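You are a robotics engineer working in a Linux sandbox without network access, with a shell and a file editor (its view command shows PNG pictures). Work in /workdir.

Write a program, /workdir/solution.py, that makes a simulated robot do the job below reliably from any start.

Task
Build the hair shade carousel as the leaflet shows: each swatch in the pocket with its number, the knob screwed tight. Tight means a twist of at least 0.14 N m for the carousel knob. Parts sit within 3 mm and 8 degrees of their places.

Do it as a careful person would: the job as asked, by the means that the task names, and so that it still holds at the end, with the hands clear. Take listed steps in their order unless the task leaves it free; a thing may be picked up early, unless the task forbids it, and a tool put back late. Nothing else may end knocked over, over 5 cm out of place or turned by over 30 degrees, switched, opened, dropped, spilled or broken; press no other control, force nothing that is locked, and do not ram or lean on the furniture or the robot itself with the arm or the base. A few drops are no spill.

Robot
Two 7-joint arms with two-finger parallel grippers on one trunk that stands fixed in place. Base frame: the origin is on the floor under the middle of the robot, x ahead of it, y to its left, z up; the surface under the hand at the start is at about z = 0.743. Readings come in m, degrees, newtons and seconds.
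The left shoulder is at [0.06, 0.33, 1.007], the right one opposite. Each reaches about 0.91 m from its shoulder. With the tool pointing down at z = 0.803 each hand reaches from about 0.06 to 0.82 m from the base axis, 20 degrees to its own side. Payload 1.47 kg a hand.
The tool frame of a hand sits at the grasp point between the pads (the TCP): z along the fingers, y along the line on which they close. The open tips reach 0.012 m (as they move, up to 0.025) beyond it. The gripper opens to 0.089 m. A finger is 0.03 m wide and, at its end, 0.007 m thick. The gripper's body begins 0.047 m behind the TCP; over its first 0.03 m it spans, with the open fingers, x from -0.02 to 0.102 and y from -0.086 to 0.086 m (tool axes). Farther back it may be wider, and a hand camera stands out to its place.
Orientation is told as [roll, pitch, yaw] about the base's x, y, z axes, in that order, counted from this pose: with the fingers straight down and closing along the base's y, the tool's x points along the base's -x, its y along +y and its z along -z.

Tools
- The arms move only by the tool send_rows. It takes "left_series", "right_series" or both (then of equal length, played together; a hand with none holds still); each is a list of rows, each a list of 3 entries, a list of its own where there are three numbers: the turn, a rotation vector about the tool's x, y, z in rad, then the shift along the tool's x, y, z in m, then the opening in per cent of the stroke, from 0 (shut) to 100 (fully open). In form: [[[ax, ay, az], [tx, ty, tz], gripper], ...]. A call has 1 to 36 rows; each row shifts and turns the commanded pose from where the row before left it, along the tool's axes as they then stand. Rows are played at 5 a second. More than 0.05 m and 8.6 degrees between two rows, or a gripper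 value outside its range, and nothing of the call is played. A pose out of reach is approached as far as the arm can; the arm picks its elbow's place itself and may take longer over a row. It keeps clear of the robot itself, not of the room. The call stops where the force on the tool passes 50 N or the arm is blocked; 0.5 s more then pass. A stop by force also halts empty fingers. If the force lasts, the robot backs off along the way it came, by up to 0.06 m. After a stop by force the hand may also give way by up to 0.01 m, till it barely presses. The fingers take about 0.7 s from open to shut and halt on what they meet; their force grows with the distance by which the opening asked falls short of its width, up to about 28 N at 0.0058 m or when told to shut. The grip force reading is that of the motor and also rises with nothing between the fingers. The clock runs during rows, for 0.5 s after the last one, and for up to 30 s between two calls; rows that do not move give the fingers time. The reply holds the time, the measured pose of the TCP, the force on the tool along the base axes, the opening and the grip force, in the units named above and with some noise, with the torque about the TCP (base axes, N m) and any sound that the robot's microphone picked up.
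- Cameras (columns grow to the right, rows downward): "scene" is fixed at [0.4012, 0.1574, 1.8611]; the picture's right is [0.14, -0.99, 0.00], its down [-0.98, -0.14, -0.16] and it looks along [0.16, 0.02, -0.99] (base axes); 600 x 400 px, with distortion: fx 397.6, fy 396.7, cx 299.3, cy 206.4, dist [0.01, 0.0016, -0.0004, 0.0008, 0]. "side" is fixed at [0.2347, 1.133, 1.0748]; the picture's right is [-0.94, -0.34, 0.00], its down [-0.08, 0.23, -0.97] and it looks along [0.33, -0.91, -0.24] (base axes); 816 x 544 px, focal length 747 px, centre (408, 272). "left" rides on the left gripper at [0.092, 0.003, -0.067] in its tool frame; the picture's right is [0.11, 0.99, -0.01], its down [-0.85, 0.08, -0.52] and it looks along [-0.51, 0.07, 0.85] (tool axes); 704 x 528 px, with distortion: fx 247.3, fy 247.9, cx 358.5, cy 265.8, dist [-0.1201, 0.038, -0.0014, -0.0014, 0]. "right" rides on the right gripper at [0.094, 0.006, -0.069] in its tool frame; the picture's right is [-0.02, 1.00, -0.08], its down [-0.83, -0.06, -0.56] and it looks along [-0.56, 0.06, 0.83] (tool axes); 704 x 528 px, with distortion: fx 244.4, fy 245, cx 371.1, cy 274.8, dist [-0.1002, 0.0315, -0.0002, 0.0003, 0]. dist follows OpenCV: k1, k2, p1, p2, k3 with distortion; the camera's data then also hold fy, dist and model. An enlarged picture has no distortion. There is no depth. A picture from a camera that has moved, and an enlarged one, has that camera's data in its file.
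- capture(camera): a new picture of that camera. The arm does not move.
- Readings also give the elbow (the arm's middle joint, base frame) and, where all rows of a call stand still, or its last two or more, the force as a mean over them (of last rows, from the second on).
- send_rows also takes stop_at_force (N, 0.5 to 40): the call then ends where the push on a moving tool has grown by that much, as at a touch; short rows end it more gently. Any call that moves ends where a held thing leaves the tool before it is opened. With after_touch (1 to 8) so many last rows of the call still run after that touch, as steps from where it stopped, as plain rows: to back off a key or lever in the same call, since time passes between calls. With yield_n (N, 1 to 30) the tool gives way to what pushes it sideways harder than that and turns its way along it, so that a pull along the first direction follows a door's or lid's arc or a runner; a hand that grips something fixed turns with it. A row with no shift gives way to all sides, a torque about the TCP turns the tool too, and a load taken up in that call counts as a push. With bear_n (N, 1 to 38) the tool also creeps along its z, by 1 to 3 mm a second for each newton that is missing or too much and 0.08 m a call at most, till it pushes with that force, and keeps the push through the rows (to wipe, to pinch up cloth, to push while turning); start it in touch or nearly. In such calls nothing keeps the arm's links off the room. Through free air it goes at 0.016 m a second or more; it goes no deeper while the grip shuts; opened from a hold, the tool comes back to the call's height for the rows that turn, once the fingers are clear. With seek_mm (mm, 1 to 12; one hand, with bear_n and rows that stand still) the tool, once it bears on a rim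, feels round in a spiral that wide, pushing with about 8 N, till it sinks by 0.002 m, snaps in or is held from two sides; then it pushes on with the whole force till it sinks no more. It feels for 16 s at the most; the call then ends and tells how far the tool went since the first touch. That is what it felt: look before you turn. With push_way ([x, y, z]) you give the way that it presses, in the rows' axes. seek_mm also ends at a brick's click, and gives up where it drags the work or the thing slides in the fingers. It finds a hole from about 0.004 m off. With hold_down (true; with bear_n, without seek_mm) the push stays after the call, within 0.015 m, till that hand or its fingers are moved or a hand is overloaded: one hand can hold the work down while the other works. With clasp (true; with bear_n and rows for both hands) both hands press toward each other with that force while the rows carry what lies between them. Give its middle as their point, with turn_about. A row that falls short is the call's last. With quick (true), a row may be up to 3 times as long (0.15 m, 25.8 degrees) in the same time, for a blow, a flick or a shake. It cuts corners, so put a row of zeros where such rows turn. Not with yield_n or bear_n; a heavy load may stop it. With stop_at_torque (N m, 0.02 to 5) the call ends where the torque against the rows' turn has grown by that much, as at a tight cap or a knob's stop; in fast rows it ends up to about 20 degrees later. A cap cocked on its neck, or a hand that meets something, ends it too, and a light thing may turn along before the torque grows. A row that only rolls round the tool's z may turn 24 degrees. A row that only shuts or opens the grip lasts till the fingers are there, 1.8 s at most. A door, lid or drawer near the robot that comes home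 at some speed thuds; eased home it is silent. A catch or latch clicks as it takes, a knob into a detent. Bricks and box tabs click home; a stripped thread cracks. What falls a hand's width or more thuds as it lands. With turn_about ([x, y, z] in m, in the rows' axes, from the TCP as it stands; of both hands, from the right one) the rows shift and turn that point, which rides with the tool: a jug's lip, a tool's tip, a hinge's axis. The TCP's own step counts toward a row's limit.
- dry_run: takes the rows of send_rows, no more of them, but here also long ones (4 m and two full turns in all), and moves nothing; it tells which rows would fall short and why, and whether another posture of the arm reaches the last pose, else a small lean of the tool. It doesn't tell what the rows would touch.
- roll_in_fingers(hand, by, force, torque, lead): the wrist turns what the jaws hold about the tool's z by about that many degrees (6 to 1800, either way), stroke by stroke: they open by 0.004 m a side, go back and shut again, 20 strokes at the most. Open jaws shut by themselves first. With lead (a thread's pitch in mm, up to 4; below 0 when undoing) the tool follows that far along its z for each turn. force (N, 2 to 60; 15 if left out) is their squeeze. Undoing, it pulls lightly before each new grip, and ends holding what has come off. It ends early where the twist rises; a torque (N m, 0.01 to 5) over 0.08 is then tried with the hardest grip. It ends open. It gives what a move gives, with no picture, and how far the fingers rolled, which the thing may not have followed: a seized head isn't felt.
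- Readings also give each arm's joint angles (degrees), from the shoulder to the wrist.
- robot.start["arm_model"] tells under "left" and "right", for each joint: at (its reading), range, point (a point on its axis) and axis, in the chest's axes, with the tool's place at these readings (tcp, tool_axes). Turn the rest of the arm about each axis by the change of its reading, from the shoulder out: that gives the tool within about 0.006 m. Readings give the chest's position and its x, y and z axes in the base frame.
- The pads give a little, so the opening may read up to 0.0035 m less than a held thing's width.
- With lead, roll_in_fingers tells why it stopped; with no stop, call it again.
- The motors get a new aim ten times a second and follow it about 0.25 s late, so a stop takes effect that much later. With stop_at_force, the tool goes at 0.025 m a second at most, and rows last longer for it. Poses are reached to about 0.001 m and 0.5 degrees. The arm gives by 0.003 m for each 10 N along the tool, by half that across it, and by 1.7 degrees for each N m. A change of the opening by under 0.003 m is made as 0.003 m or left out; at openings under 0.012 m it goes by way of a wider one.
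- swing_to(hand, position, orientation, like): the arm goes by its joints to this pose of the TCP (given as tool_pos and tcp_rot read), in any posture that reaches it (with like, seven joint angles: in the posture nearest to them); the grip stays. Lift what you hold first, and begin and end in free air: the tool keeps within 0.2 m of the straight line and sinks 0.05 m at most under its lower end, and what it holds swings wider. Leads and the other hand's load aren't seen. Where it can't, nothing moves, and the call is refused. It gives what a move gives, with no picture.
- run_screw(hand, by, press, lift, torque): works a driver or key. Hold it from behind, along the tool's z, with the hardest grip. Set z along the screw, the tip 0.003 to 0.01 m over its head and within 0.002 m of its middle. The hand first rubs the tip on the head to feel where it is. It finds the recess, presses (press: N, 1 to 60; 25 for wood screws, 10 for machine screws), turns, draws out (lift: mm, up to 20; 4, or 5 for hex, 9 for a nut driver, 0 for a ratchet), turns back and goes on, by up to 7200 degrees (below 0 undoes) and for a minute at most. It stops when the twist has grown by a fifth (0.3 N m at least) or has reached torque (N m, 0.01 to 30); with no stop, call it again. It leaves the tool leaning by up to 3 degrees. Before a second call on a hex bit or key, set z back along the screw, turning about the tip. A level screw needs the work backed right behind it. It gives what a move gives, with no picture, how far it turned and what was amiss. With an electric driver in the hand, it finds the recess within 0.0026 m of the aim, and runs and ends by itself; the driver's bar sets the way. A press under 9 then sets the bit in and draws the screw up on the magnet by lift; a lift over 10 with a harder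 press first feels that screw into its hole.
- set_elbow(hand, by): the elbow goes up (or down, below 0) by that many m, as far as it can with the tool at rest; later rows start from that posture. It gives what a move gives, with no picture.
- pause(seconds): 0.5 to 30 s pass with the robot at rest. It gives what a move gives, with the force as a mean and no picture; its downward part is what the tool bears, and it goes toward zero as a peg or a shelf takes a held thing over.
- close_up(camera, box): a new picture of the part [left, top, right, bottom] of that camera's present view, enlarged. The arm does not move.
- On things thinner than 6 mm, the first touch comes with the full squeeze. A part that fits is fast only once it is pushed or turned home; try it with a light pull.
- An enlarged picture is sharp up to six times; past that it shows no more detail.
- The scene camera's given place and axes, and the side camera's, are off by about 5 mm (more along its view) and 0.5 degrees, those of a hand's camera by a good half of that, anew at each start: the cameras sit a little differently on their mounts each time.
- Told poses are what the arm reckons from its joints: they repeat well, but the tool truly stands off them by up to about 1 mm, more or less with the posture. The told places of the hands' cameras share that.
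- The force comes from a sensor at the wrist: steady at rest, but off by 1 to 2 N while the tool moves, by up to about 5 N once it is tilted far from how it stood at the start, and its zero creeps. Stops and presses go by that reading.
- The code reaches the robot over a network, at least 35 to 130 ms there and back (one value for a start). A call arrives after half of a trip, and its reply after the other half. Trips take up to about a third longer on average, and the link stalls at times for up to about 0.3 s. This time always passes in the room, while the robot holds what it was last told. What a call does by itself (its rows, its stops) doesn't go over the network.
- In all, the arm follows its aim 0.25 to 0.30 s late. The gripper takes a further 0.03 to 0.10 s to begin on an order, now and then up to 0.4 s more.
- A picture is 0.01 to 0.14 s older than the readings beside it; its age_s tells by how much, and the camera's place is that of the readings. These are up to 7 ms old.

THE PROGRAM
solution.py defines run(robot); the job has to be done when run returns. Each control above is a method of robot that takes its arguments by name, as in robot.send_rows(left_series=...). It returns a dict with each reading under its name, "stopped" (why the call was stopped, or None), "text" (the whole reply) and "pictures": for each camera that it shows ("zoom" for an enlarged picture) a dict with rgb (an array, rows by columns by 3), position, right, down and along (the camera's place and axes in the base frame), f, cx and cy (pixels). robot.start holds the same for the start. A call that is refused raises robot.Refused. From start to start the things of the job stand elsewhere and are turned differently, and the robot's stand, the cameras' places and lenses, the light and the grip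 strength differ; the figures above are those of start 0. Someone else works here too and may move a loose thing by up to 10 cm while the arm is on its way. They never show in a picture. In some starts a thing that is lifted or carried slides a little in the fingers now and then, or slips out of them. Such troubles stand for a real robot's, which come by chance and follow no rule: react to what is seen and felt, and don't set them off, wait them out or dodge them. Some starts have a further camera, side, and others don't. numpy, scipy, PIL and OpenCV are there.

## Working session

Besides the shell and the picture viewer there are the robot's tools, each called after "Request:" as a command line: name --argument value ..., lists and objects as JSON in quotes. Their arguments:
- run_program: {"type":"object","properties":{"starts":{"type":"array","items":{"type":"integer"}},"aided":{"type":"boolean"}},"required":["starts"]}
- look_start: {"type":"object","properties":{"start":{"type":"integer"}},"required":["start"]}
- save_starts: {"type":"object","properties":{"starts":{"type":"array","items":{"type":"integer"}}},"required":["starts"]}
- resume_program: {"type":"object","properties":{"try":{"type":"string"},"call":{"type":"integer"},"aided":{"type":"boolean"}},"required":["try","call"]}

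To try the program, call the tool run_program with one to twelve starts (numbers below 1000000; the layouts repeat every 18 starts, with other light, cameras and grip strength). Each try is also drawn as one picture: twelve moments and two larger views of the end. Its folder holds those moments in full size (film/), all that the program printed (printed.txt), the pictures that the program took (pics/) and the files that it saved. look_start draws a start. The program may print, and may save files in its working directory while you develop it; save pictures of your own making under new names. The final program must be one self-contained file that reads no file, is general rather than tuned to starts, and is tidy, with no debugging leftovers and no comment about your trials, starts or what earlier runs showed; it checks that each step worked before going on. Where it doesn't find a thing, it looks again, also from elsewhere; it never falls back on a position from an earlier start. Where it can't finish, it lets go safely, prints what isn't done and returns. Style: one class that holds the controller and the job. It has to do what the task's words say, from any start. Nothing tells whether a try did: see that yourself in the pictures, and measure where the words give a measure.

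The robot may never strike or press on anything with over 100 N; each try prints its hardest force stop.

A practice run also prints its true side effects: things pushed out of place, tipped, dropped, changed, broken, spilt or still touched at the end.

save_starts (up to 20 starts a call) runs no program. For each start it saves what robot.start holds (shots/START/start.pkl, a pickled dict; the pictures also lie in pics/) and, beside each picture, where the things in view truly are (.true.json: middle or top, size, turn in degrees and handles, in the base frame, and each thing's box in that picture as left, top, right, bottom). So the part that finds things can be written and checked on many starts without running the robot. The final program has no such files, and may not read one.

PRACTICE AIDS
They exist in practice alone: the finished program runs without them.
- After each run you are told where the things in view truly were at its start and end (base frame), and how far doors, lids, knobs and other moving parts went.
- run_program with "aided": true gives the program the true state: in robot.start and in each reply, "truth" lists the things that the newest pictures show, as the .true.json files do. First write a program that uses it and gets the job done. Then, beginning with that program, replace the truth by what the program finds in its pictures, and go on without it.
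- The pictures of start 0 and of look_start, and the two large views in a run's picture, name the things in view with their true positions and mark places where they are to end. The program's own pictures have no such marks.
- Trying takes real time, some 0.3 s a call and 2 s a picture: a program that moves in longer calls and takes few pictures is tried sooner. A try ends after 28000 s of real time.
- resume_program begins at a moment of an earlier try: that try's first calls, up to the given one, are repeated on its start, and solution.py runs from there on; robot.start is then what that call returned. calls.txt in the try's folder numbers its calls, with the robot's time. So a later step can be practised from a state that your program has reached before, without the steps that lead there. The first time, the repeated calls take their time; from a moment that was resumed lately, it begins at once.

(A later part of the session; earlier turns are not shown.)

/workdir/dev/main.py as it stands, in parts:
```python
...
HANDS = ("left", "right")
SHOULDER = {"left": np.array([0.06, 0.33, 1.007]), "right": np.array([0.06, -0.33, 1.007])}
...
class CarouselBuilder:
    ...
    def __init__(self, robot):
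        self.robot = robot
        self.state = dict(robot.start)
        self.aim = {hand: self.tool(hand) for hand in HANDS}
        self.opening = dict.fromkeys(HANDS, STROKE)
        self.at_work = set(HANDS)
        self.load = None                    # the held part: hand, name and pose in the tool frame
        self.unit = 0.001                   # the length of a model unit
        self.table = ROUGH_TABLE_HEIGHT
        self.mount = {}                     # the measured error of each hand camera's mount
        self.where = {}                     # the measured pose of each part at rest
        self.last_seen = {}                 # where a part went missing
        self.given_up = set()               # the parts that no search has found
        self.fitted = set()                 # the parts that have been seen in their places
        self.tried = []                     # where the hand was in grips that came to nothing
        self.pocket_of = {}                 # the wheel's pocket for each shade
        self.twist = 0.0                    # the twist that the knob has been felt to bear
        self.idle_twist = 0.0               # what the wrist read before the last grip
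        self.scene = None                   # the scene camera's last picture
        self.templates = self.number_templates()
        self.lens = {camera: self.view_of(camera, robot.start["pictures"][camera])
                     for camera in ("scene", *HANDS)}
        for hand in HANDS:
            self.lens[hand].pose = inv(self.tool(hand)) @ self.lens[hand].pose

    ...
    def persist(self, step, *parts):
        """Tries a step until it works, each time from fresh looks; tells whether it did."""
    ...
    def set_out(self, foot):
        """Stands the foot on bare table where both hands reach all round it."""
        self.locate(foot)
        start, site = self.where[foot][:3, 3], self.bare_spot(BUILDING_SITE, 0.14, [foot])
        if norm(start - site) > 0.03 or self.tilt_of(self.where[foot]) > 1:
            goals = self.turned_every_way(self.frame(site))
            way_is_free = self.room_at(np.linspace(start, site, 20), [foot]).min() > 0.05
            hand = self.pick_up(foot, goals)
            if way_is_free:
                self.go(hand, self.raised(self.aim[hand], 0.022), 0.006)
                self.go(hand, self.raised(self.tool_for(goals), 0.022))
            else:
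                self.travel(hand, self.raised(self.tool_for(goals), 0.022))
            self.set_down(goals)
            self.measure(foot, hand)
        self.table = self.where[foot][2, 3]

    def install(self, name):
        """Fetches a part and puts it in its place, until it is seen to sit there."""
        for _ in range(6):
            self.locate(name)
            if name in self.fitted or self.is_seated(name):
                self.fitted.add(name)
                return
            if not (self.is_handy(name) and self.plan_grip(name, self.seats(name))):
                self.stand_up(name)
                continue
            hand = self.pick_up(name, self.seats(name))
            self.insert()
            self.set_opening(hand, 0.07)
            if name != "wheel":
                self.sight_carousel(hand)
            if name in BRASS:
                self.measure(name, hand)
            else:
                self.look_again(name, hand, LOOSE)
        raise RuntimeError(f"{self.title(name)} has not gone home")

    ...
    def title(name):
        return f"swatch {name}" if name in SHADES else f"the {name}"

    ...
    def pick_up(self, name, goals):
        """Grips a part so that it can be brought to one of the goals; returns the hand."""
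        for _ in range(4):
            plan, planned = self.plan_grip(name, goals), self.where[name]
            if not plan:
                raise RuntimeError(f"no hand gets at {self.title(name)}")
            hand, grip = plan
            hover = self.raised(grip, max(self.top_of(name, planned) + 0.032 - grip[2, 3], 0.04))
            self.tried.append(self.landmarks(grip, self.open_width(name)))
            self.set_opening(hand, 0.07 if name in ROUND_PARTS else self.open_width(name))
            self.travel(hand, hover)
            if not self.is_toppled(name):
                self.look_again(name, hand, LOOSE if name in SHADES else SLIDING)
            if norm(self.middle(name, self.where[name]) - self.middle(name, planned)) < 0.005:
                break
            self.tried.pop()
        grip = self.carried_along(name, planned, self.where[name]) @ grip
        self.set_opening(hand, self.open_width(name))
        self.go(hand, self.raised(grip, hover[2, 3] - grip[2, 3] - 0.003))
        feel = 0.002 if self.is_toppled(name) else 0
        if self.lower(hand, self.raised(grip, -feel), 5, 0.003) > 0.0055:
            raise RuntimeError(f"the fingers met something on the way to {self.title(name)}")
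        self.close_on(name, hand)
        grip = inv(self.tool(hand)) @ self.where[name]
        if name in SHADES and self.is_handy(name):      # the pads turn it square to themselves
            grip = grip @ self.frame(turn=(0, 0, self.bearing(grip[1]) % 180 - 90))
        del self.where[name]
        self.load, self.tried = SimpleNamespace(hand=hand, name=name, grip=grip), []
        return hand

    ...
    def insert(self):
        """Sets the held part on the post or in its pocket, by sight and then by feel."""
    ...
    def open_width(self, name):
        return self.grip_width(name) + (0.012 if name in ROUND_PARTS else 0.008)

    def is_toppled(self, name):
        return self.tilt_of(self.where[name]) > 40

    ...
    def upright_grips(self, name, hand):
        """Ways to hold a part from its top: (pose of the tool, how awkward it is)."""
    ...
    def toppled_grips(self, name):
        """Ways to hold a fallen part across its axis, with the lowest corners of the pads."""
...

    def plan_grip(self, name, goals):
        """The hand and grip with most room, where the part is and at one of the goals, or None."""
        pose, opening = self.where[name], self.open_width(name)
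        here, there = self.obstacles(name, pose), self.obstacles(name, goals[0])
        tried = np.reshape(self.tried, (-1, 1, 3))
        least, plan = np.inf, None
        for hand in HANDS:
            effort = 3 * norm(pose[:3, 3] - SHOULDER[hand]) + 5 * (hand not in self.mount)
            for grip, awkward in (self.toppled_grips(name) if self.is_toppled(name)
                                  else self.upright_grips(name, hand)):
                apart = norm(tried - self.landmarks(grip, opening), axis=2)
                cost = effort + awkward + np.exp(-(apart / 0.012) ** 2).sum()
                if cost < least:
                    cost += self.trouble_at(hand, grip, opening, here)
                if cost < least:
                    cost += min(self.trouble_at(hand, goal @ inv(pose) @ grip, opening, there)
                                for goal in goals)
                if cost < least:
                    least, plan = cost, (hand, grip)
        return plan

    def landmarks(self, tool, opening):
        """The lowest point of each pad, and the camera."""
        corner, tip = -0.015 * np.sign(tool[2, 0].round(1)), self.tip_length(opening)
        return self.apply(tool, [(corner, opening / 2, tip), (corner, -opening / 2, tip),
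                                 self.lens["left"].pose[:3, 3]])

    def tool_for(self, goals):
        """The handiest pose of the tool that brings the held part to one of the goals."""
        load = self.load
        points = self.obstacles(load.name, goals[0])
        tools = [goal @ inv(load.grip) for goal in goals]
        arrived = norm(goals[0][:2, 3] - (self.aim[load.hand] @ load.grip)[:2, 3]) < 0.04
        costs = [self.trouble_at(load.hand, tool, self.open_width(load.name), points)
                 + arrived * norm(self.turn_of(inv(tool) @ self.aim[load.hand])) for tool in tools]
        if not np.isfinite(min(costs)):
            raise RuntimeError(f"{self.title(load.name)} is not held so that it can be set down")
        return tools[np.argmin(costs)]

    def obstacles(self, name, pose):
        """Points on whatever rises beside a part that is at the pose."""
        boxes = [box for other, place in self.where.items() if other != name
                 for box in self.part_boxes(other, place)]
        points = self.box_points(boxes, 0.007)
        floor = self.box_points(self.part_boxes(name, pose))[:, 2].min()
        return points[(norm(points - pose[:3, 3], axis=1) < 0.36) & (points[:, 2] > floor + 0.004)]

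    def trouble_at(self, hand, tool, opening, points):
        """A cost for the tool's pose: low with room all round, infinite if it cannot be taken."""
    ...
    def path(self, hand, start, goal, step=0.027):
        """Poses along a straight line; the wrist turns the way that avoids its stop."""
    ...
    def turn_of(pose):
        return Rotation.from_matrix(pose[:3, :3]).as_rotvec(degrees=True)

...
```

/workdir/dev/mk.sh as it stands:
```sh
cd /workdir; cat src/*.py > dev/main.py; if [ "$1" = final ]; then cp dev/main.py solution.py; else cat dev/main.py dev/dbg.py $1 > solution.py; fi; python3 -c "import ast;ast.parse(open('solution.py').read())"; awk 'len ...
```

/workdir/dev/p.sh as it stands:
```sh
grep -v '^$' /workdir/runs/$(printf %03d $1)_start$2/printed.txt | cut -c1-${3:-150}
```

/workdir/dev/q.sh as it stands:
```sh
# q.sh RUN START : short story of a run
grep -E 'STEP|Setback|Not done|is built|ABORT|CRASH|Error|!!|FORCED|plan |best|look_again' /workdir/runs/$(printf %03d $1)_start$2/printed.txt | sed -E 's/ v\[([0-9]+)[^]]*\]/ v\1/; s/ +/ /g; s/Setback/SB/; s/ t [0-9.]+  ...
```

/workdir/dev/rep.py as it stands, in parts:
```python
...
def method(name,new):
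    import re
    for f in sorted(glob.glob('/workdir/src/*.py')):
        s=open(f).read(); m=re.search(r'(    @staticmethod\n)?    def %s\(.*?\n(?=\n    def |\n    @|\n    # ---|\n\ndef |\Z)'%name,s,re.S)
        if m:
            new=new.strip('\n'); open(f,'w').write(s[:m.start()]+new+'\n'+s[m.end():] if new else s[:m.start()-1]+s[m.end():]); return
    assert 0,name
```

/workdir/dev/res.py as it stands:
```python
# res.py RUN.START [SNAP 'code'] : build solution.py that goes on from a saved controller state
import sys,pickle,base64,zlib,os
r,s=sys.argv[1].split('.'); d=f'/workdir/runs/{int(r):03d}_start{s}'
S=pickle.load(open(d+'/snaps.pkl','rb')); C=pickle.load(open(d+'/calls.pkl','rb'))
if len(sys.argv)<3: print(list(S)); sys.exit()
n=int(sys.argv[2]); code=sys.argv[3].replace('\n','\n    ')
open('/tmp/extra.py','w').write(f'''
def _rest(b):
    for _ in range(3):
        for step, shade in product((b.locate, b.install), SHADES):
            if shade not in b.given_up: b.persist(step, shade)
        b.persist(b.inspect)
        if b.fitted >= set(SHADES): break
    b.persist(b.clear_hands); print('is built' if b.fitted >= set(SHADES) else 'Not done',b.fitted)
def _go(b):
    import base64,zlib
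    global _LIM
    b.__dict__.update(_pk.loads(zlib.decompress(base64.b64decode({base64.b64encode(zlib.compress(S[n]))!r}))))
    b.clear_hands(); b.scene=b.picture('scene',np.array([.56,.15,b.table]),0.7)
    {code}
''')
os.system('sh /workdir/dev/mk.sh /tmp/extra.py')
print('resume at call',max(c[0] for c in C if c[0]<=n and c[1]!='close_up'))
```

```bash
cd /workdir; cat > /tmp/e.py <<'E'
import sys; sys.path.insert(0,'dev'); from rep import *
method('plan_grip','''    def plan_grip(self, name, goals):
        """The roomiest way to take a part to one of the goals: hand, first and last pose."""
        pose, opening = self.where[name], self.open_width(name)
        here, there = self.obstacles(name, pose), self.obstacles(name, goals[0])
        tried = np.reshape(self.tried, (-1, 1, 3))
        least, plan = np.inf, None
        for hand in HANDS:
            effort = 3 * norm(pose[:3, 3] - SHOULDER[hand]) + 5 * (hand not in self.mount)
            for grip, awkward in (self.toppled_grips(name) if self.is_toppled(name)
                                  else self.upright_grips(name, hand)):
                apart = norm(tried - self.landmarks(grip, opening), axis=2)
                cost = effort + awkward + np.exp(-(apart / 0.012) ** 2).sum()
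                if cost < least:
                    cost += self.trouble_at(hand, grip, opening, here)
                for end in (goal @ inv(pose) @ grip for goal in goals if cost < least):
                    total = cost + self.trouble_at(hand, end, opening, there)
                    if total < least:
                        least, plan = total, (hand, grip, end)
        return plan
''')
method('tool_for','''    def tool_for(self, goals):
        """The pose of the tool, as near as planned, that brings the held part to a goal."""
        load = self.load
        tools = [goal @ inv(load.grip) for goal in goals]
        changes = [norm(self.turn_of(inv(load.end) @ tool)) for tool in tools]
        if min(changes) > 20:
            raise RuntimeError(f"{self.title(load.name)} cannot be set down as planned")
        return tools[np.argmin(changes)]
''')
rep("            hand, grip = plan\n","            hand, grip, end = plan\n")
rep("SimpleNamespace(hand=hand, name=name, grip=grip), []","SimpleNamespace(hand=hand, name=name, grip=grip, end=end), []")
rep("# the held part: hand, name and pose in the tool frame","# the held part: hand, name, grip and planned end pose")
E
python3 /tmp/e.py; grep -n "tool_for" src/*.py
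```

```text
src/1_job.py:107:                self.go(hand, self.raised(self.tool_for(goals), 0.022))
src/1_job.py:109:                self.travel(hand, self.raised(self.tool_for(goals), 0.022))
src/2_handle.py:66:        goal = self.tool_for(self.seats(name))
src/2_handle.py:72:            goal = self.tool_for(self.seats(name))
src/2_handle.py:101:            self.travel(hand, self.raised(self.tool_for(goals), 0.025))
src/2_handle.py:138:        goal = self.tool_for(goals)
src/2_handle.py:242:    def tool_for(self, goals):
```

```bash
cd /workdir; cat > /tmp/e.py <<'E'
import sys; sys.path.insert(0,'dev'); from rep import *
method('tool_for','''    def tool_for(self, goals):
        """The tool's pose that brings the held part to a goal: as planned, or else the handiest."""
        load = self.load
        points = self.obstacles(load.name, goals[0])
        tools = [goal @ inv(load.grip) for goal in goals]
        costs = [0 if norm(self.turn_of(inv(load.end) @ tool)) < 12
                 else self.trouble_at(load.hand, tool, self.open_width(load.name), points)
                 for tool in tools]
        if min(costs) == np.inf:
            raise RuntimeError(f"{self.title(load.name)} is not held so that it can be set down")
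        load.end = tools[np.argmin(costs)]
        return load.end
''')
E
python3 /tmp/e.py; python3 dev/res.py 22.20 469 "_LIM=100
b.persist(b.install,'7.3')
b.persist(b.clear_hands)"
```

```text
1682 dev/main.py
resume at call 469
```

Request:
resume_program --try "022_start20" --call 469 --aided true

```text
start 20: the program ran to its end; ended at 1511 s after 125 calls; force stops 0; side effects: none; picture: runs/025_start20/film.png
truly, at the start (base frame, m): carousel foot middle [0.682, 0.179, 0.774], turned 61.0 degrees; bearing ring middle [0.664, 0.617, 0.744], turned -105.0 degrees; shade wheel middle [0.74, 0.508, 0.756], turned 29.0 degrees; black hair swatch middle [0.752, -0.14, 0.779], turned 100.0 degrees; brown hair swatch middle [0.824, -0.196, 0.779], turned -75.0 degrees; purple hair swatch middle [0.595, -0.163, 0.779], turned 104.0 degrees; red hair swatch middle [0.66, -0.113, 0.779], turned -74.0 degrees; orange hair swatch middle [0.69, -0.194, 0.779], turned 100.0 degrees; gold hair swatch middle [0.584, -0.076, 0.779], turned -70.0 degrees; beige hair swatch middle [0.72, -0.068, 0.779], turned 98.0 degrees; cream hair swatch middle [0.787, -0.102, 0.779], turned -71.0 degrees; carousel knob middle [0.605, 0.544, 0.75], turned 75.0 degrees
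truly, at the end (base frame, m): carousel foot middle [0.433, 0.123, 0.774], turned 27.0 degrees; bearing ring middle [0.432, 0.123, 0.763], turned -111.0 degrees; shade wheel middle [0.433, 0.122, 0.785], turned -2.0 degrees; black hair swatch middle [0.431, 0.061, 0.814], turned 178.0 degrees; brown hair swatch middle [0.474, 0.078, 0.814], turned 43.0 degrees; purple hair swatch middle [0.494, 0.121, 0.814], turned 88.0 degrees; red hair swatch middle [0.477, 0.165, 0.814], turned -47.0 degrees; orange hair swatch middle [0.434, 0.184, 0.814], turned 178.0 degrees; gold hair swatch middle [0.391, 0.167, 0.814], turned 44.0 degrees; beige hair swatch middle [0.72, -0.068, 0.779], turned 98.0 degrees; cream hair swatch middle [0.787, -0.102, 0.779], turned -71.0 degrees; carousel knob middle [0.433, 0.123, 0.813], turned 123.0 degrees
```

```bash
cd /workdir; sh dev/p.sh 25 20 | grep -v best0
cat > dev/x_drop2.py <<'E'
def _go(b):
    global _LIM
    _LIM=170
    g=np.random.default_rng(int(abs(b.lens['scene'].pose[0,3])*1e6))
    for n in ['foot','ring','wheel','knob']: _DROP[str(n)]=[round(g.uniform(.15,1),2)]
    print(_DROP)
    steps = [(b.size_up, "wheel"), (b.set_out, "foot"), (b.install, "ring"), (b.install, "wheel"), (b.install, "knob")]
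    print('is built' if all(b.persist(*s) for s in steps) else 'Not done')
    b.persist(b.clear_hands)
E
sh dev/mk.sh dev/x_drop2.py
```

```text
STEP install 7.3 call 5 t 1178.4 cpu 2
  fit 7.3 v[1] survey_labels q0.86 [362.2 233.2 742. ] tilt 92.9 ERR [-0.4 -0.1  1. ] ttilt 92
  fit 7.3 v[2, 3, 4, 5, 6, 7] best1 q0.89 [361.8 232.6 741.2] tilt 92.8 ERR [-0.9 -0.7  0.2] ttilt 92
  lower 24 left 17.2 F [0.0, 0.2, 0.4] w 0.0
  fit 7.3 v[8] survey_labels q0.89 [387.6 262.1 742.3] tilt 92.9 ERR [-0.3 -1.1  1.3] ttilt 92
  plan 7.3 left spin -106 lean 0 [20.2  0.1 26.8]
  lower 44 left 0.0 F [-0.1, 0.3, -0.1] w 0.032
  lower 47 left 0.8 F [0.1, 0.2, 0.5] w 0.032
  lower 51 left 0.0 F [1.7, 1.6, 0.5] w 0.0228
  lower 54 left 8.9 F [2.0, 1.7, 0.9] w 0.0228
  fit 7.3 v[15] survey_labels q0.86 [394.4 -97.6 743.2] tilt 93.4 ERR [ 1.7 -0.1  1.8] ttilt 92
  fit 7.3 v[16, 17, 18, 19, 20, 21] best1 q0.85 [394.  -96.6 742. ] tilt 93.4 ERR [1.2 0.9 0.6] ttilt 92
  plan 7.3 right spin 96 lean 42 [24.2 -0.2 63.8]
  lower 75 left 0.0 F [-0.4, 1.2, 0.5] w 0.032
  lower 78 left 3.0 F [0.0, 0.8, 1.2] w 0.032
  lower 82 left 0.0 F [-1.4, -1.2, 1.5] w 0.026
  fit 7.3 v[22] sight_load q0.99 [ 404.7 -118.3  759.4] tilt 1.2 ERR [0.4 1.2 1. ] ttilt 1
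  lower 86 left 20.5 F [-1.2, -0.6, 2.7] w 0.026
  fit 7.3 v[23] survey_labels q0.91 [ 404.3 -122.2  736.4] tilt 0.0 ERR [ 0.2 -1.3  2. ] ttilt 1
  plan 7.3 right spin 1 lean 1 [-7.   0.  64.4]
  lower 106 left 0.0 F [-0.4, 0.7, 0.5] w 0.0324
  fit 7.3 v[30] look_again q1.00 [ 405.4 -119.8  735.7] tilt 0.9 ERR [1.  0.8 1.3] ttilt 1
  lower 110 left 0.0 F [0.1, 1.1, 0.8] w 0.0324
  fit 7.3 v[31] sight_load q0.97 [390.7 167.1 871.7] tilt 0.2 ERR [-0.2  1.1  1.4] ttilt 0
  fit wheel v[32] sight_carousel q0.83 [431.9 123.4 767.4] tilt 0.1 ERR [-0.   0.3 -0.8] ttilt 0
  lower 117 left 0.0 F [0.3, 0.9, 0.7] w 0.0256
  lower 119 left 1.5 F [0.1, 0.4, 1.9] w 0.0256
  fit wheel v[33] sight_carousel q0.91 [432.7 123.  767.4] tilt 0.1 ERR [-0.2  1.  -0.8] ttilt 0
  fit 7.3 v[34] look_again q1.00 [390.3 168.2 774.8] tilt 0.6 ERR [-0.3  0.9  1.4] ttilt 0
STEP clear_hands call 124 t 1502.2 cpu 59
1682 dev/main.py
```

```bash
cd /workdir; ls runs | tail -4; tail -12 solution.py; cp -r src dev/src_v4
```

```text
022_start24
023_start24
024_start24
025_start20
    print('\n'*3000)
_LIM=190; _CALLS=[]; _DROP={}
def _go(b): b.build()
def _go(b):
    global _LIM
    _LIM=170
    g=np.random.default_rng(int(abs(b.lens['scene'].pose[0,3])*1e6))
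    for n in ['foot','ring','wheel','knob']: _DROP[str(n)]=[round(g.uniform(.15,1),2)]
    print(_DROP)
    steps = [(b.size_up, "wheel"), (b.set_out, "foot"), (b.install, "ring"), (b.install, "wheel"), (b.install, "knob")]
    print('is built' if all(b.persist(*s) for s in steps) else 'Not done')
    b.persist(b.clear_hands)
```

Request:
run_program --starts '[25,26,27,28,29,30]' --aided true

```text
start 25: the program ran to its end; ended at 806 s after 285 calls; force stops 0; side effects: none; picture: runs/026_start25/film.png
truly, at the start (base frame, m): carousel foot middle [0.667, 0.147, 0.782], turned -52.0 degrees; bearing ring middle [0.52, 0.503, 0.749], turned -152.0 degrees; shade wheel middle [0.672, 0.48, 0.761], turned 142.0 degrees; black hair swatch middle [0.658, -0.061, 0.787], turned -99.0 degrees; brown hair swatch middle [0.574, -0.166, 0.787], turned -77.0 degrees; purple hair swatch middle [0.78, -0.121, 0.787], turned 101.0 degrees; red hair swatch middle [0.567, -0.023, 0.787], turned 100.0 degrees; orange hair swatch middle [0.793, -0.177, 0.787], turned 75.0 degrees; gold hair swatch middle [0.74, -0.053, 0.787], turned -86.0 degrees; beige hair swatch middle [0.662, -0.17, 0.787], turned -79.0 degrees; cream hair swatch middle [0.731, -0.168, 0.787], turned 98.0 degrees; carousel knob middle [0.569, 0.38, 0.755], turned 72.0 degrees; swatch tray middle [0.69, -0.116, 0.749], turned -93.0 degrees
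truly, at the end (base frame, m): carousel foot middle [0.424, -0.115, 0.782], turned -60.0 degrees; bearing ring middle [0.52, 0.503, 0.749], turned -152.0 degrees; shade wheel middle [0.672, 0.48, 0.761], turned 142.0 degrees; black hair swatch middle [0.658, -0.061, 0.787], turned -99.0 degrees; brown hair swatch middle [0.574, -0.166, 0.787], turned -77.0 degrees; purple hair swatch middle [0.78, -0.121, 0.787], turned 101.0 degrees; red hair swatch middle [0.567, -0.023, 0.787], turned 100.0 degrees; orange hair swatch middle [0.793, -0.177, 0.787], turned 75.0 degrees; gold hair swatch middle [0.74, -0.053, 0.787], turned -86.0 degrees; beige hair swatch middle [0.662, -0.17, 0.787], turned -79.0 degrees; cream hair swatch middle [0.731, -0.168, 0.787], turned 98.0 degrees; carousel knob middle [0.569, 0.38, 0.755], turned 72.0 degrees

start 26: the program ran to its end; ended at 830 s after 293 calls; force stops 0; side effects: none; picture: runs/026_start26/film.png
truly, at the start (base frame, m): carousel foot middle [0.661, 0.29, 0.785], turned 96.0 degrees; bearing ring middle [0.533, 0.625, 0.755], turned 61.0 degrees; shade wheel middle [0.671, 0.689, 0.767], turned -119.0 degrees; black hair swatch middle [0.591, 0.029, 0.79], turned 55.0 degrees; brown hair swatch middle [0.556, 0.094, 0.79], turned 62.0 degrees; purple hair swatch middle [0.552, -0.046, 0.79], turned -115.0 degrees; red hair swatch middle [0.68, 0.019, 0.79], turned -105.0 degrees; orange hair swatch middle [0.71, -0.008, 0.79], turned -131.0 degrees; gold hair swatch middle [0.686, -0.136, 0.79], turned 75.0 degrees; beige hair swatch middle [0.501, 0.008, 0.79], turned 47.0 degrees; cream hair swatch middle [0.629, -0.037, 0.79], turned -109.0 degrees; carousel knob middle [0.585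, 0.536, 0.761], turned -66.0 degrees
truly, at the end (base frame, m): carousel foot middle [0.363, -0.144, 0.785], turned 71.0 degrees; bearing ring middle [0.533, 0.625, 0.755], turned 61.0 degrees; shade wheel middle [0.671, 0.689, 0.767], turned -119.0 degrees; black hair swatch middle [0.591, 0.029, 0.79], turned 55.0 degrees; brown hair swatch middle [0.556, 0.094, 0.79], turned 62.0 degrees; purple hair swatch middle [0.552, -0.046, 0.79], turned -115.0 degrees; red hair swatch middle [0.68, 0.019, 0.79], turned -105.0 degrees; orange hair swatch middle [0.71, -0.008, 0.79], turned -131.0 degrees; gold hair swatch middle [0.686, -0.136, 0.79], turned 75.0 degrees; beige hair swatch middle [0.501, 0.008, 0.79], turned 47.0 degrees; cream hair swatch middle [0.629, -0.037, 0.79], turned -109.0 degrees; carousel knob middle [0.585, 0.536, 0.761], turned -66.0 degrees
truly, parts that move: pink aftercare box lid turns from 90 (shut) to 0 (open) degrees: 0 at the start, 0 to 0 on the way, 0 at the end; pink aftercare box left side turns from 90 (shut) to 0 (open) degrees: -0 at the start, -0 to -0 on the way, -0 at the end; pink aftercare box left back ear turns from 90 (shut) to 0 (open) degrees: 0 at the start, 0 to 0 on the way, 0 at the end

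start 27: the program ran to its end; ended at 1440 s after 292 calls; force stops 0; side effects: shade knob on the floor; shade left was pushed out of place; shade foot hangs over the edge; picture: runs/026_start27/film.png
truly, at the start (base frame, m): carousel foot middle [0.7, 0.193, 0.778], turned -160.0 degrees; bearing ring middle [0.567, 0.515, 0.745], turned 125.0 degrees; shade wheel middle [0.717, 0.488, 0.758], turned 131.0 degrees; black hair swatch middle [0.688, -0.236, 0.783], turned 82.0 degrees; brown hair swatch middle [0.627, -0.173, 0.783], turned 82.0 degrees; purple hair swatch middle [0.749, -0.18, 0.783], turned -99.0 degrees; red hair swatch middle [0.749, -0.298, 0.783], turned 82.0 degrees; orange hair swatch middle [0.527, -0.211, 0.783], turned 76.0 degrees; gold hair swatch middle [0.571, -0.085, 0.783], turned -100.0 degrees; beige hair swatch middle [0.676, -0.134, 0.783], turned 68.0 degrees; cream hair swatch middle [0.605, -0.303, 0.783], turned 68.0 degrees; carousel knob middle [0.611, 0.405, 0.751], turned -68.0 degrees; swatch tray middle [0.66, -0.205, 0.744], turned -98.0 degrees
truly, at the end (base frame, m): carousel foot middle [0.28, -0.005, 0.778], turned 178.0 degrees; bearing ring middle [0.28, -0.005, 0.766], turned 37.0 degrees; shade wheel middle [0.374, -0.127, 0.777], turned 21.0 degrees; black hair swatch middle [0.688, -0.236, 0.783], turned 82.0 degrees; brown hair swatch middle [0.627, -0.173, 0.783], turned 82.0 degrees; purple hair swatch middle [0.749, -0.18, 0.783], turned -99.0 degrees; red hair swatch middle [0.749, -0.298, 0.783], turned 82.0 degrees; orange hair swatch middle [0.527, -0.211, 0.783], turned 76.0 degrees; gold hair swatch middle [0.571, -0.085, 0.783], turned -100.0 degrees; beige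 hair swatch middle [0.676, -0.134, 0.783], turned 68.0 degrees; cream hair swatch middle [0.605, -0.303, 0.783], turned 68.0 degrees; carousel knob middle [0.817, 0.687, 0.011], turned -165.0 degrees

start 28: the program ran to its end; ended at 776 s after 278 calls; force stops 0; side effects: none; picture: runs/026_start28/film.png
truly, at the start (base frame, m): carousel foot middle [0.61, 0.131, 0.782], turned 33.0 degrees; bearing ring middle [0.627, 0.594, 0.754], turned 68.0 degrees; shade wheel middle [0.732, 0.532, 0.765], turned 39.0 degrees; black hair swatch middle [0.59, -0.076, 0.787], turned -113.0 degrees; brown hair swatch middle [0.693, -0.142, 0.787], turned -90.0 degrees; purple hair swatch middle [0.513, -0.052, 0.787], turned 90.0 degrees; red hair swatch middle [0.583, -0.173, 0.787], turned -110.0 degrees; orange hair swatch middle [0.539, -0.138, 0.787], turned 76.0 degrees; gold hair swatch middle [0.621, -0.17, 0.787], turned 86.0 degrees; beige hair swatch middle [0.666, -0.092, 0.787], turned 85.0 degrees; cream hair swatch middle [0.71, -0.22, 0.787], turned -88.0 degrees; carousel knob middle [0.551, 0.496, 0.759], turned 29.0 degrees; swatch tray middle [0.621, -0.132, 0.753], turned -97.0 degrees
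truly, at the end (base frame, m): carousel foot middle [0.364, -0.122, 0.782], turned 32.0 degrees; bearing ring middle [0.627, 0.594, 0.754], turned 68.0 degrees; shade wheel middle [0.732, 0.532, 0.765], turned 39.0 degrees; black hair swatch middle [0.59, -0.076, 0.787], turned -113.0 degrees; brown hair swatch middle [0.693, -0.142, 0.787], turned -90.0 degrees; purple hair swatch middle [0.513, -0.052, 0.787], turned 90.0 degrees; red hair swatch middle [0.583, -0.173, 0.787], turned -110.0 degrees; orange hair swatch middle [0.539, -0.138, 0.787], turned 76.0 degrees; gold hair swatch middle [0.621, -0.17, 0.787], turned 86.0 degrees; beige hair swatch middle [0.666, -0.092, 0.787], turned 85.0 degrees; cream hair swatch middle [0.71, -0.22, 0.787], turned -88.0 degrees; carousel knob middle [0.551, 0.496, 0.759], turned 29.0 degrees

start 29: the program ran to its end; ended at 652 s after 259 calls; force stops 0; side effects: none; picture: runs/026_start29/film.png
truly, at the start (base frame, m): carousel foot middle [0.664, 0.099, 0.777], turned -38.0 degrees; bearing ring middle [0.594, 0.479, 0.747], turned 24.0 degrees; shade wheel middle [0.714, 0.415, 0.759], turned 137.0 degrees; black hair swatch middle [0.722, -0.159, 0.782], turned -91.0 degrees; brown hair swatch middle [0.678, -0.122, 0.782], turned 77.0 degrees; purple hair swatch middle [0.605, -0.164, 0.782], turned -89.0 degrees; red hair swatch middle [0.556, -0.189, 0.782], turned 88.0 degrees; orange hair swatch middle [0.727, -0.275, 0.782], turned -100.0 degrees; gold hair swatch middle [0.588, -0.217, 0.782], turned 68.0 degrees; beige hair swatch middle [0.668, -0.219, 0.782], turned 87.0 degrees; cream hair swatch middle [0.529, -0.091, 0.782], turned -106.0 degrees; carousel knob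 middle [0.542, 0.387, 0.753], turned -42.0 degrees; swatch tray middle [0.642, -0.17, 0.747], turned -93.0 degrees
truly, at the end (base frame, m): carousel foot middle [0.399, 0.127, 0.777], turned -7.0 degrees; bearing ring middle [0.398, 0.127, 0.766], turned -23.0 degrees; shade wheel middle [0.399, 0.126, 0.787], turned 106.0 degrees; black hair swatch middle [0.722, -0.159, 0.782], turned -91.0 degrees; brown hair swatch middle [0.678, -0.122, 0.782], turned 77.0 degrees; purple hair swatch middle [0.605, -0.164, 0.782], turned -89.0 degrees; red hair swatch middle [0.556, -0.189, 0.782], turned 88.0 degrees; orange hair swatch middle [0.727, -0.275, 0.782], turned -100.0 degrees; gold hair swatch middle [0.588, -0.217, 0.782], turned 68.0 degrees; beige hair swatch middle [0.668, -0.219, 0.782], turned 87.0 degrees; cream hair swatch middle [0.529, -0.091, 0.782], turned -106.0 degrees; carousel knob middle [0.399, 0.127, 0.824], turned -71.0 degrees

start 30: the program ran to its end; ended at 654 s after 235 calls; force stops 0; side effects: none; picture: runs/026_start30/film.png
truly, at the start (base frame, m): carousel foot middle [0.662, 0.323, 0.788], turned 44.0 degrees; bearing ring middle [0.554, 0.683, 0.756], turned -3.0 degrees; shade wheel middle [0.69, 0.614, 0.768], turned -43.0 degrees; black hair swatch middle [0.653, -0.112, 0.794], turned 62.0 degrees; brown hair swatch middle [0.666, -0.021, 0.794], turned -115.0 degrees; purple hair swatch middle [0.618, -0.08, 0.794], turned 61.0 degrees; red hair swatch middle [0.542, -0.096, 0.794], turned 72.0 degrees; orange hair swatch middle [0.565, -0.171, 0.794], turned 63.0 degrees; gold hair swatch middle [0.7, -0.194, 0.794], turned -113.0 degrees; beige hair swatch middle [0.741, -0.094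, 0.794], turned -105.0 degrees; cream hair swatch middle [0.548, 0.033, 0.794], turned -110.0 degrees; carousel knob middle [0.539, 0.618, 0.762], turned -82.0 degrees; swatch tray middle [0.638, -0.094, 0.755], turned -105.0 degrees
truly, at the end (base frame, m): carousel foot middle [0.356, -0.104, 0.788], turned 15.0 degrees; bearing ring middle [0.554, 0.683, 0.756], turned -3.0 degrees; shade wheel middle [0.69, 0.614, 0.768], turned -43.0 degrees; black hair swatch middle [0.653, -0.112, 0.794], turned 62.0 degrees; brown hair swatch middle [0.666, -0.021, 0.794], turned -115.0 degrees; purple hair swatch middle [0.618, -0.08, 0.794], turned 61.0 degrees; red hair swatch middle [0.542, -0.096, 0.794], turned 72.0 degrees; orange hair swatch middle [0.565, -0.171, 0.794], turned 63.0 degrees; gold hair swatch middle [0.7, -0.194, 0.794], turned -113.0 degrees; beige hair swatch middle [0.741, -0.094, 0.794], turned -105.0 degrees; cream hair swatch middle [0.548, 0.033, 0.794], turned -110.0 degrees; carousel knob middle [0.539, 0.618, 0.762], turned -82.0 degrees
```

```bash
cd /workdir; for s in 25 26 27 28 29 30; do echo == $s; sh dev/q.sh 26 $s | grep -E 'FORCED|SB|built|Not done|ABORT|CRASH|Error' | uniq -c | sed 's/^ *1 //' | head -30; done
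```

```text
== 25
 FORCED DROP foot [578.6 137.9 819.8]
SB: the foot has shifted in the fingers
SB: the foot is nowhere to be seen
Not done
== 26
 FORCED DROP foot [406.8 163.5 824.4]
SB: the foot has shifted in the fingers
SB: the foot is nowhere to be seen
Not done
== 27
 FORCED DROP foot [522.7 129.5 817.4]
SB: the left hand does not get to its place
 FORCED DROP ring [567.6 515.1 813.4]
      2 SB: the ring slipped out of the fingers
 FORCED DROP wheel [494.8 222.5 884.2]
SB: the wheel slipped out of the fingers
SB: the wheel has shifted in the fingers
SB: the wheel is nowhere to be seen
Not done
== 28
 FORCED DROP foot [553.3 127.3 820.9]
SB: the foot has shifted in the fingers
SB: the foot is nowhere to be seen
Not done
== 29
 FORCED DROP foot [438.7 117.5 818. ]
SB: the foot has shifted in the fingers
 FORCED DROP ring [569.1 430.9 876.4]
SB: the ring slipped out of the fingers
 FORCED DROP wheel [713.9 414.5 862. ]
SB: the wheel slipped out of the fingers
 FORCED DROP knob [494. 300.1 875.2]
SB: the knob slipped out of the fingers
is built
== 30
 FORCED DROP foot [522.8 222.9 827.4]
SB: the foot has shifted in the fingers
SB: the foot is nowhere to be seen
Not done
```

```bash
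cd /workdir; sh dev/p.sh 26 25 | sed -n '/set_out/,$p' | head -40; echo; sh dev/p.sh 26 27 | sed -n '/set_out/,$p' | head -70
```

```text
STEP set_out foot call 19 t 70.8 cpu 27
  fit foot v[11, 12] best0 q0.85 [667.7 147.6 738.5] tilt 0.1 ERR [ 0.8  0.6 -1. ] ttilt 0
  fit foot v[11, 12] best1 q0.95 [667.7 147.5 737.6] tilt 1.1 ERR [-0.   0.8 -1.9] ttilt 0
  plan foot left spin 0 lean 0 [ 0.   0.  59.8]
  lower 30 left 0.0 F [0.1, -0.1, 0.1] w 0.0701
  fit foot v[13] look_again q0.97 [667.9 147.5 738.3] tilt 0.1 ERR [ 1.   0.5 -1.2] ttilt 0
  lower 35 left 0.0 F [-0.2, 0.2, 0.0] w 0.025
  FORCED DROP foot [578.6 137.9 819.8]
  fit foot v[14] sight_load q0.30 [425.8 114.7 760.4] tilt 0.5 ERR [ 1.1 -2.1 15.9] ttilt 0
Setback: the foot has shifted in the fingers
  lower 46 left 69.7 F [0.6, -0.6, -11.1] w 0.0125
  fit foot v[16, 17] best0 q0.58 [ 419.7 -114.5  743.1] tilt 0.1 ERR [-4.4  0.5  3.7] ttilt 0
  fit foot v[16, 17] best1 q0.55 [ 422.3 -114.9  736.9] tilt 3.4 ERR [-4.2  0.1 -2.6] ttilt 0
  fit foot v[20, 21] best0 q0.61 [ 420.2 -114.2  742.5] tilt 0.1 ERR [-3.9  0.8  3. ] ttilt 0
  fit foot v[20, 21] best1 q0.61 [ 423.1 -116.9  744.3] tilt 5.3 ERR [-4.   0.6  4.7] ttilt 0
  fit foot v[23, 24] best0 q0.50 [ 421.8 -113.3  740.7] tilt 0.1 ERR [-2.2  1.7  1.3] ttilt 0
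  fit foot v[23, 24] best1 q0.58 [ 424.5 -117.5  744.7] tilt 6.7 ERR [ 5.4 -3.6  5. ] ttilt 0
  fit foot v[25, 26] best0 q0.23 [416.9 -90.9 821.5] tilt 0.1 ERR [-7.1 24.1 82. ] ttilt 0
  fit foot v[25, 26] best1 q0.26 [418.  -93.9 818.6] tilt 8.2 ERR [-6.3 15.  78.7] ttilt 0
  fit foot v[28, 29] best0 q0.28 [602.3 -59.8 749.2] tilt 0.1 ERR [178.4  55.2   9.7] ttilt 0
  fit foot v[28, 29] best1 q0.32 [603.4 -61.2 751.4] tilt 6.0 ERR [174.9  53.2  11.8] ttilt 0
  fit foot v[30, 31] best0 q0.28 [607.6 -79.2 766.8] tilt 0.0 ERR [183.6  35.8  27.4] ttilt 0
  fit foot v[30, 31] best1 q0.31 [576.3 -89.6 831. ] tilt 7.2 ERR [146.9  25.2  91.2] ttilt 0
  fit foot v[32, 33] best0 q0.36 [ 586.1 -110.7  810.5] tilt 0.1 ERR [162.    4.3  71.1] ttilt 0
  fit foot v[32, 33] best1 q0.36 [ 604.8 -120.3  773.7] tilt 10.0 ERR [173.4  -5.3  33.6] ttilt 0
  fit foot v[35, 36] best0 q0.31 [ 238.3 -190.9  729.8] tilt 0.0 ERR [-185.8  -75.9   -9.6] ttilt 0
  fit foot v[35, 36] best1 q0.38 [ 240.9 -189.4  722.2] tilt 8.3 ERR [-185.1  -68.6  -17.7] ttilt 0
  fit foot v[37, 38] best0 q0.32 [ 228.4 -157.8  729.9] tilt 0.1 ERR [-195.6  -42.8   -9.5] ttilt 0
  fit foot v[37, 38] best1 q0.37 [ 232.1 -155.7  743. ] tilt 9.1 ERR [-191.6  -47.4    3. ] ttilt 0
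  fit foot v[39, 40] best0 q0.61 [ 420.5 -114.3  742.3] tilt 0.1 ERR [-3.6  0.7  2.9] ttilt 0
  fit foot v[39, 40] best1 q0.64 [ 422.8 -117.4  744.5] tilt 5.0 ERR [-4.8 -1.6  4.9] ttilt 0
  fit foot v[42, 43] best0 q0.61 [ 420.2 -113.9  742.4] tilt 0.0 ERR [-3.8  1.   3. ] ttilt 0
  fit foot v[42, 43] best1 q0.67 [ 423.1 -117.3  744.4] tilt 4.6 ERR [-4.  -0.8  4.8] ttilt 0
  fit foot v[44, 45] best0 q0.31 [ 595.3 -179.7  732.3] tilt 0.0 ERR [171.2 -64.7  -7.1] ttilt 0
  fit foot v[44, 45] best1 q0.38 [ 593.8 -176.4  731.1] tilt 7.2 ERR [167.6 -56.5  -8.7] ttilt 0
  fit foot v[46, 47] best0 q0.21 [ 465.3 -169.3  816.1] tilt 0.0 ERR [ 41.3 -54.3  76.7] ttilt 0
  fit foot v[46, 47] best1 q0.24 [ 466.5 -146.8  782.8] tilt 7.5 ERR [ 37.  -32.4  43. ] ttilt 0
  fit foot v[49, 50] best0 q0.23 [225.7  83.5 700.2] tilt 0.0 ERR [-198.3  198.4  -39.2] ttilt 0
  fit foot v[49, 50] best1 q0.30 [228.5  81.8 688.3] tilt 8.0 ERR [-196.6  191.   -51.5] ttilt 0
  fit foot v[51, 52] best0 q0.17 [243.5 125.5 803. ] tilt 0.0 ERR [-180.5  240.5   63.5] ttilt 0

STEP set_out foot call 19 t 70.9 cpu 27
  fit foot v[11, 12] best0 q0.92 [699.5 193.4 734.6] tilt 0.2 ERR [-0.5  0.3 -0.5] ttilt 0
  plan foot left spin 0 lean 0 [ 0.   0.  60.1]
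  lower 30 left 0.0 F [0.1, 0.0, 0.0] w 0.0699
  fit foot v[13] look_again q0.97 [700.3 193.4 735.5] tilt 0.1 ERR [0.4 0.4 0.4] ttilt 0
  lower 35 left 0.0 F [0.1, 0.0, 0.1] w 0.0247
  FORCED DROP foot [522.7 129.5 817.4]
Setback: the left hand does not get to its place
  lower 45 left 68.2 F [0.6, -0.6, -11.7] w 0.0127
  fit foot v[15, 16] best0 q0.53 [ 380.  -112.2  731.2] tilt 0.1 ERR [ 1.1  2.8 -3.9] ttilt 0
  fit foot v[15, 16] best1 q0.60 [ 382.9 -115.4  732.2] tilt 2.2 ERR [ 5.3  0.3 -2.9] ttilt 0
  fit foot v[19, 20] best0 q0.73 [ 381.3 -116.5  732.5] tilt 0.1 ERR [ 2.3 -1.6 -2.5] ttilt 0
  fit foot v[19, 20] best1 q0.71 [ 381.3 -116.5  732.5] tilt 0.1 ERR [ 2.3 -1.6 -2.6] ttilt 0
  plan foot left spin 0 lean 0 [ 0.   0.  60.1]
  lower 67 left 0.0 F [0.4, 0.2, -0.1] w 0.0699
  fit foot v[21] look_again q0.87 [ 379.1 -114.9  735.1] tilt 0.2 ERR [0.2 0.1 0.1] ttilt 0
  lower 72 left 0.0 F [0.2, 0.3, 0.1] w 0.0244
  fit foot v[22] sight_load q0.99 [410.1 119.9 757.7] tilt 0.4 ERR [1.3 0.1 0.6] ttilt 1
  lower 79 left 19.7 F [0.6, 0.1, -12.3] w 0.0125
  fit foot v[23, 24] best0 q0.87 [408.3 120.4 735.3] tilt 0.3 ERR [-0.7  0.2  0.2] ttilt 0
  fit foot v[23, 24] best1 q0.95 [408.1 120.5 735.1] tilt 0.7 ERR [-1.5  0.6  0.1] ttilt 0
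STEP install ring call 86 t 245.3 cpu 38
  fit ring v[27, 28] best0 q1.00 [566.3 514.1 739.7] tilt 0.0 ERR [-0.7 -0.9  0.2] ttilt 0
  plan ring left spin 0 lean 0 [ 0.   0.  25.8]
  lower 97 left 0.0 F [0.4, 0.2, -0.2] w 0.0699
  fit ring v[29] look_again q0.98 [567.6 515.1 740.4] tilt 0.0 ERR [0.6 0.1 0.9] ttilt 0
  lower 102 left 0.0 F [0.5, 0.5, -0.2] w 0.052
  FORCED DROP ring [567.6 515.1 813.4]
Setback: the ring slipped out of the fingers
  fit foot v[30] find_carousel q0.96 [408.1 120.5 735.9] tilt 0.1 ERR [-0.9  0.5  0.8] ttilt 0
  fit ring v[32, 33] best0 q1.00 [565.3 514.3 739.6] tilt 0.0 ERR [-0.7 -0.7  0.1] ttilt 0
  plan ring left spin 0 lean 0 [ 0.   0.  25.8]
  lower 119 left 0.0 F [0.3, 0.5, -0.4] w 0.0699
  fit ring v[34] look_again q0.99 [566.6 515.4 740.5] tilt 0.0 ERR [0.6 0.4 1. ] ttilt 0
  lower 124 left 0.0 F [0.4, 0.3, -0.2] w 0.052
  stop 127 stopped in row 5 (left hand): the held thing left the tool; the commanded pose is now the 
Setback: the ring slipped out of the fingers
  fit foot v[35] find_carousel q0.95 [408.2 120.3 735.8] tilt 0.0 ERR [-0.8  0.3  0.7] ttilt 0
  fit ring v[37, 38] best0 q1.00 [564.6 516.1 739.5] tilt 0.0 ERR [-0.4 -0.9 -0. ] ttilt 0
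  plan ring left spin 0 lean 0 [ 0.   0.  25.8]
  lower 142 left 0.0 F [0.3, 0.4, -0.4] w 0.0697
  fit ring v[39] look_again q0.99 [565.6 517.2 740.3] tilt 0.0 ERR [0.6 0.2 0.8] ttilt 0
  lower 147 left 0.0 F [0.2, 0.6, -0.5] w 0.0515
  fit ring v[40] sight_load q0.97 [407.  122.  845.1] tilt 2.7 ERR [-0.8  0.9 -0.4] ttilt 0
  fit foot v[41] sight_carousel q0.98 [409.2 120.1 735.5] tilt 0.0 ERR [0.2 0.1 0.5] ttilt 0
  lower 154 left 0.0 F [0.1, 0.6, -1.1] w 0.0385
  lower 156 left 47.1 F [-0.6, 0.6, -0.4] w 0.0385
  stop 157 stopped in row 3 (left hand): it sank and bears again, or is held from two sides; the comm
  fit foot v[42] sight_carousel q0.96 [409.4 120.3 735.5] tilt 0.1 ERR [0.4 0.3 0.4] ttilt 0
  fit ring v[43, 44] best0 q0.88 [408.5 120.7 761.1] tilt 0.0 ERR [-1.5  0.7  0.6] ttilt 0
  fit ring v[43, 44] best1 q0.90 [408.6 120.6 760.9] tilt 1.7 ERR [-1.5  0.7  0.4] ttilt 0
STEP install wheel call 166 t 425.8 cpu 49
  plan wheel left spin 0 lean 0 [-0.  0. 37.]
  lower 169 left 0.0 F [0.0, 0.5, -0.5] w 0.0699
  fit wheel v[45] look_again q0.85 [717.3 488.2 740. ] tilt 0.2 ERR [0.3 0.2 0.1] ttilt 0
  lower 174 left 0.0 F [-0.2, 0.4, -0.4] w 0.0481
  FORCED DROP wheel [494.8 222.5 884.2]
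Setback: the wheel slipped out of the fingers
  fit foot v[46] find_carousel q0.81 [408.1 120.2 735.7] tilt 0.0 ERR [-0.9  0.2  0.6] ttilt 0
  fit wheel v[48, 49] best0 q0.46 [528.5 211.5 751.3] tilt 0.1 ERR [-1.5 -0.4  0.5] ttilt 6
  fit wheel v[48, 49] best1 q0.85 [527.9 210.7 751.2] tilt 6.0 ERR [-1.   0.3  0.2] ttilt 6
  plan wheel left spin 0 lean 6 [-0. -0. 37.]
  lower 194 left 0.0 F [0.3, 0.4, -0.7] w 0.0697
  fit wheel v[50] look_again q0.84 [528.1 211.  751.5] tilt 6.2 ERR [-0.8  0.6  0.5] ttilt 6
  lower 199 left 0.0 F [-0.2, 0.5, -0.4] w 0.0476
  fit wheel v[51] sight_load q0.22 [408.  116.3 849.6] tilt 1.1 ERR [-4.3 -4.4  1.7] ttilt 35
Setback: the wheel has shifted in the fingers
  !! 204 heard thud
  lower 205 left 156.0 F [2.6, 0.1, -6.3] w 0.0356
  fit foot v[52] find_carousel q0.42 [303.7  14.7 735.5] tilt 0.0 ERR [23.6 19.7  0.4] ttilt 0
```

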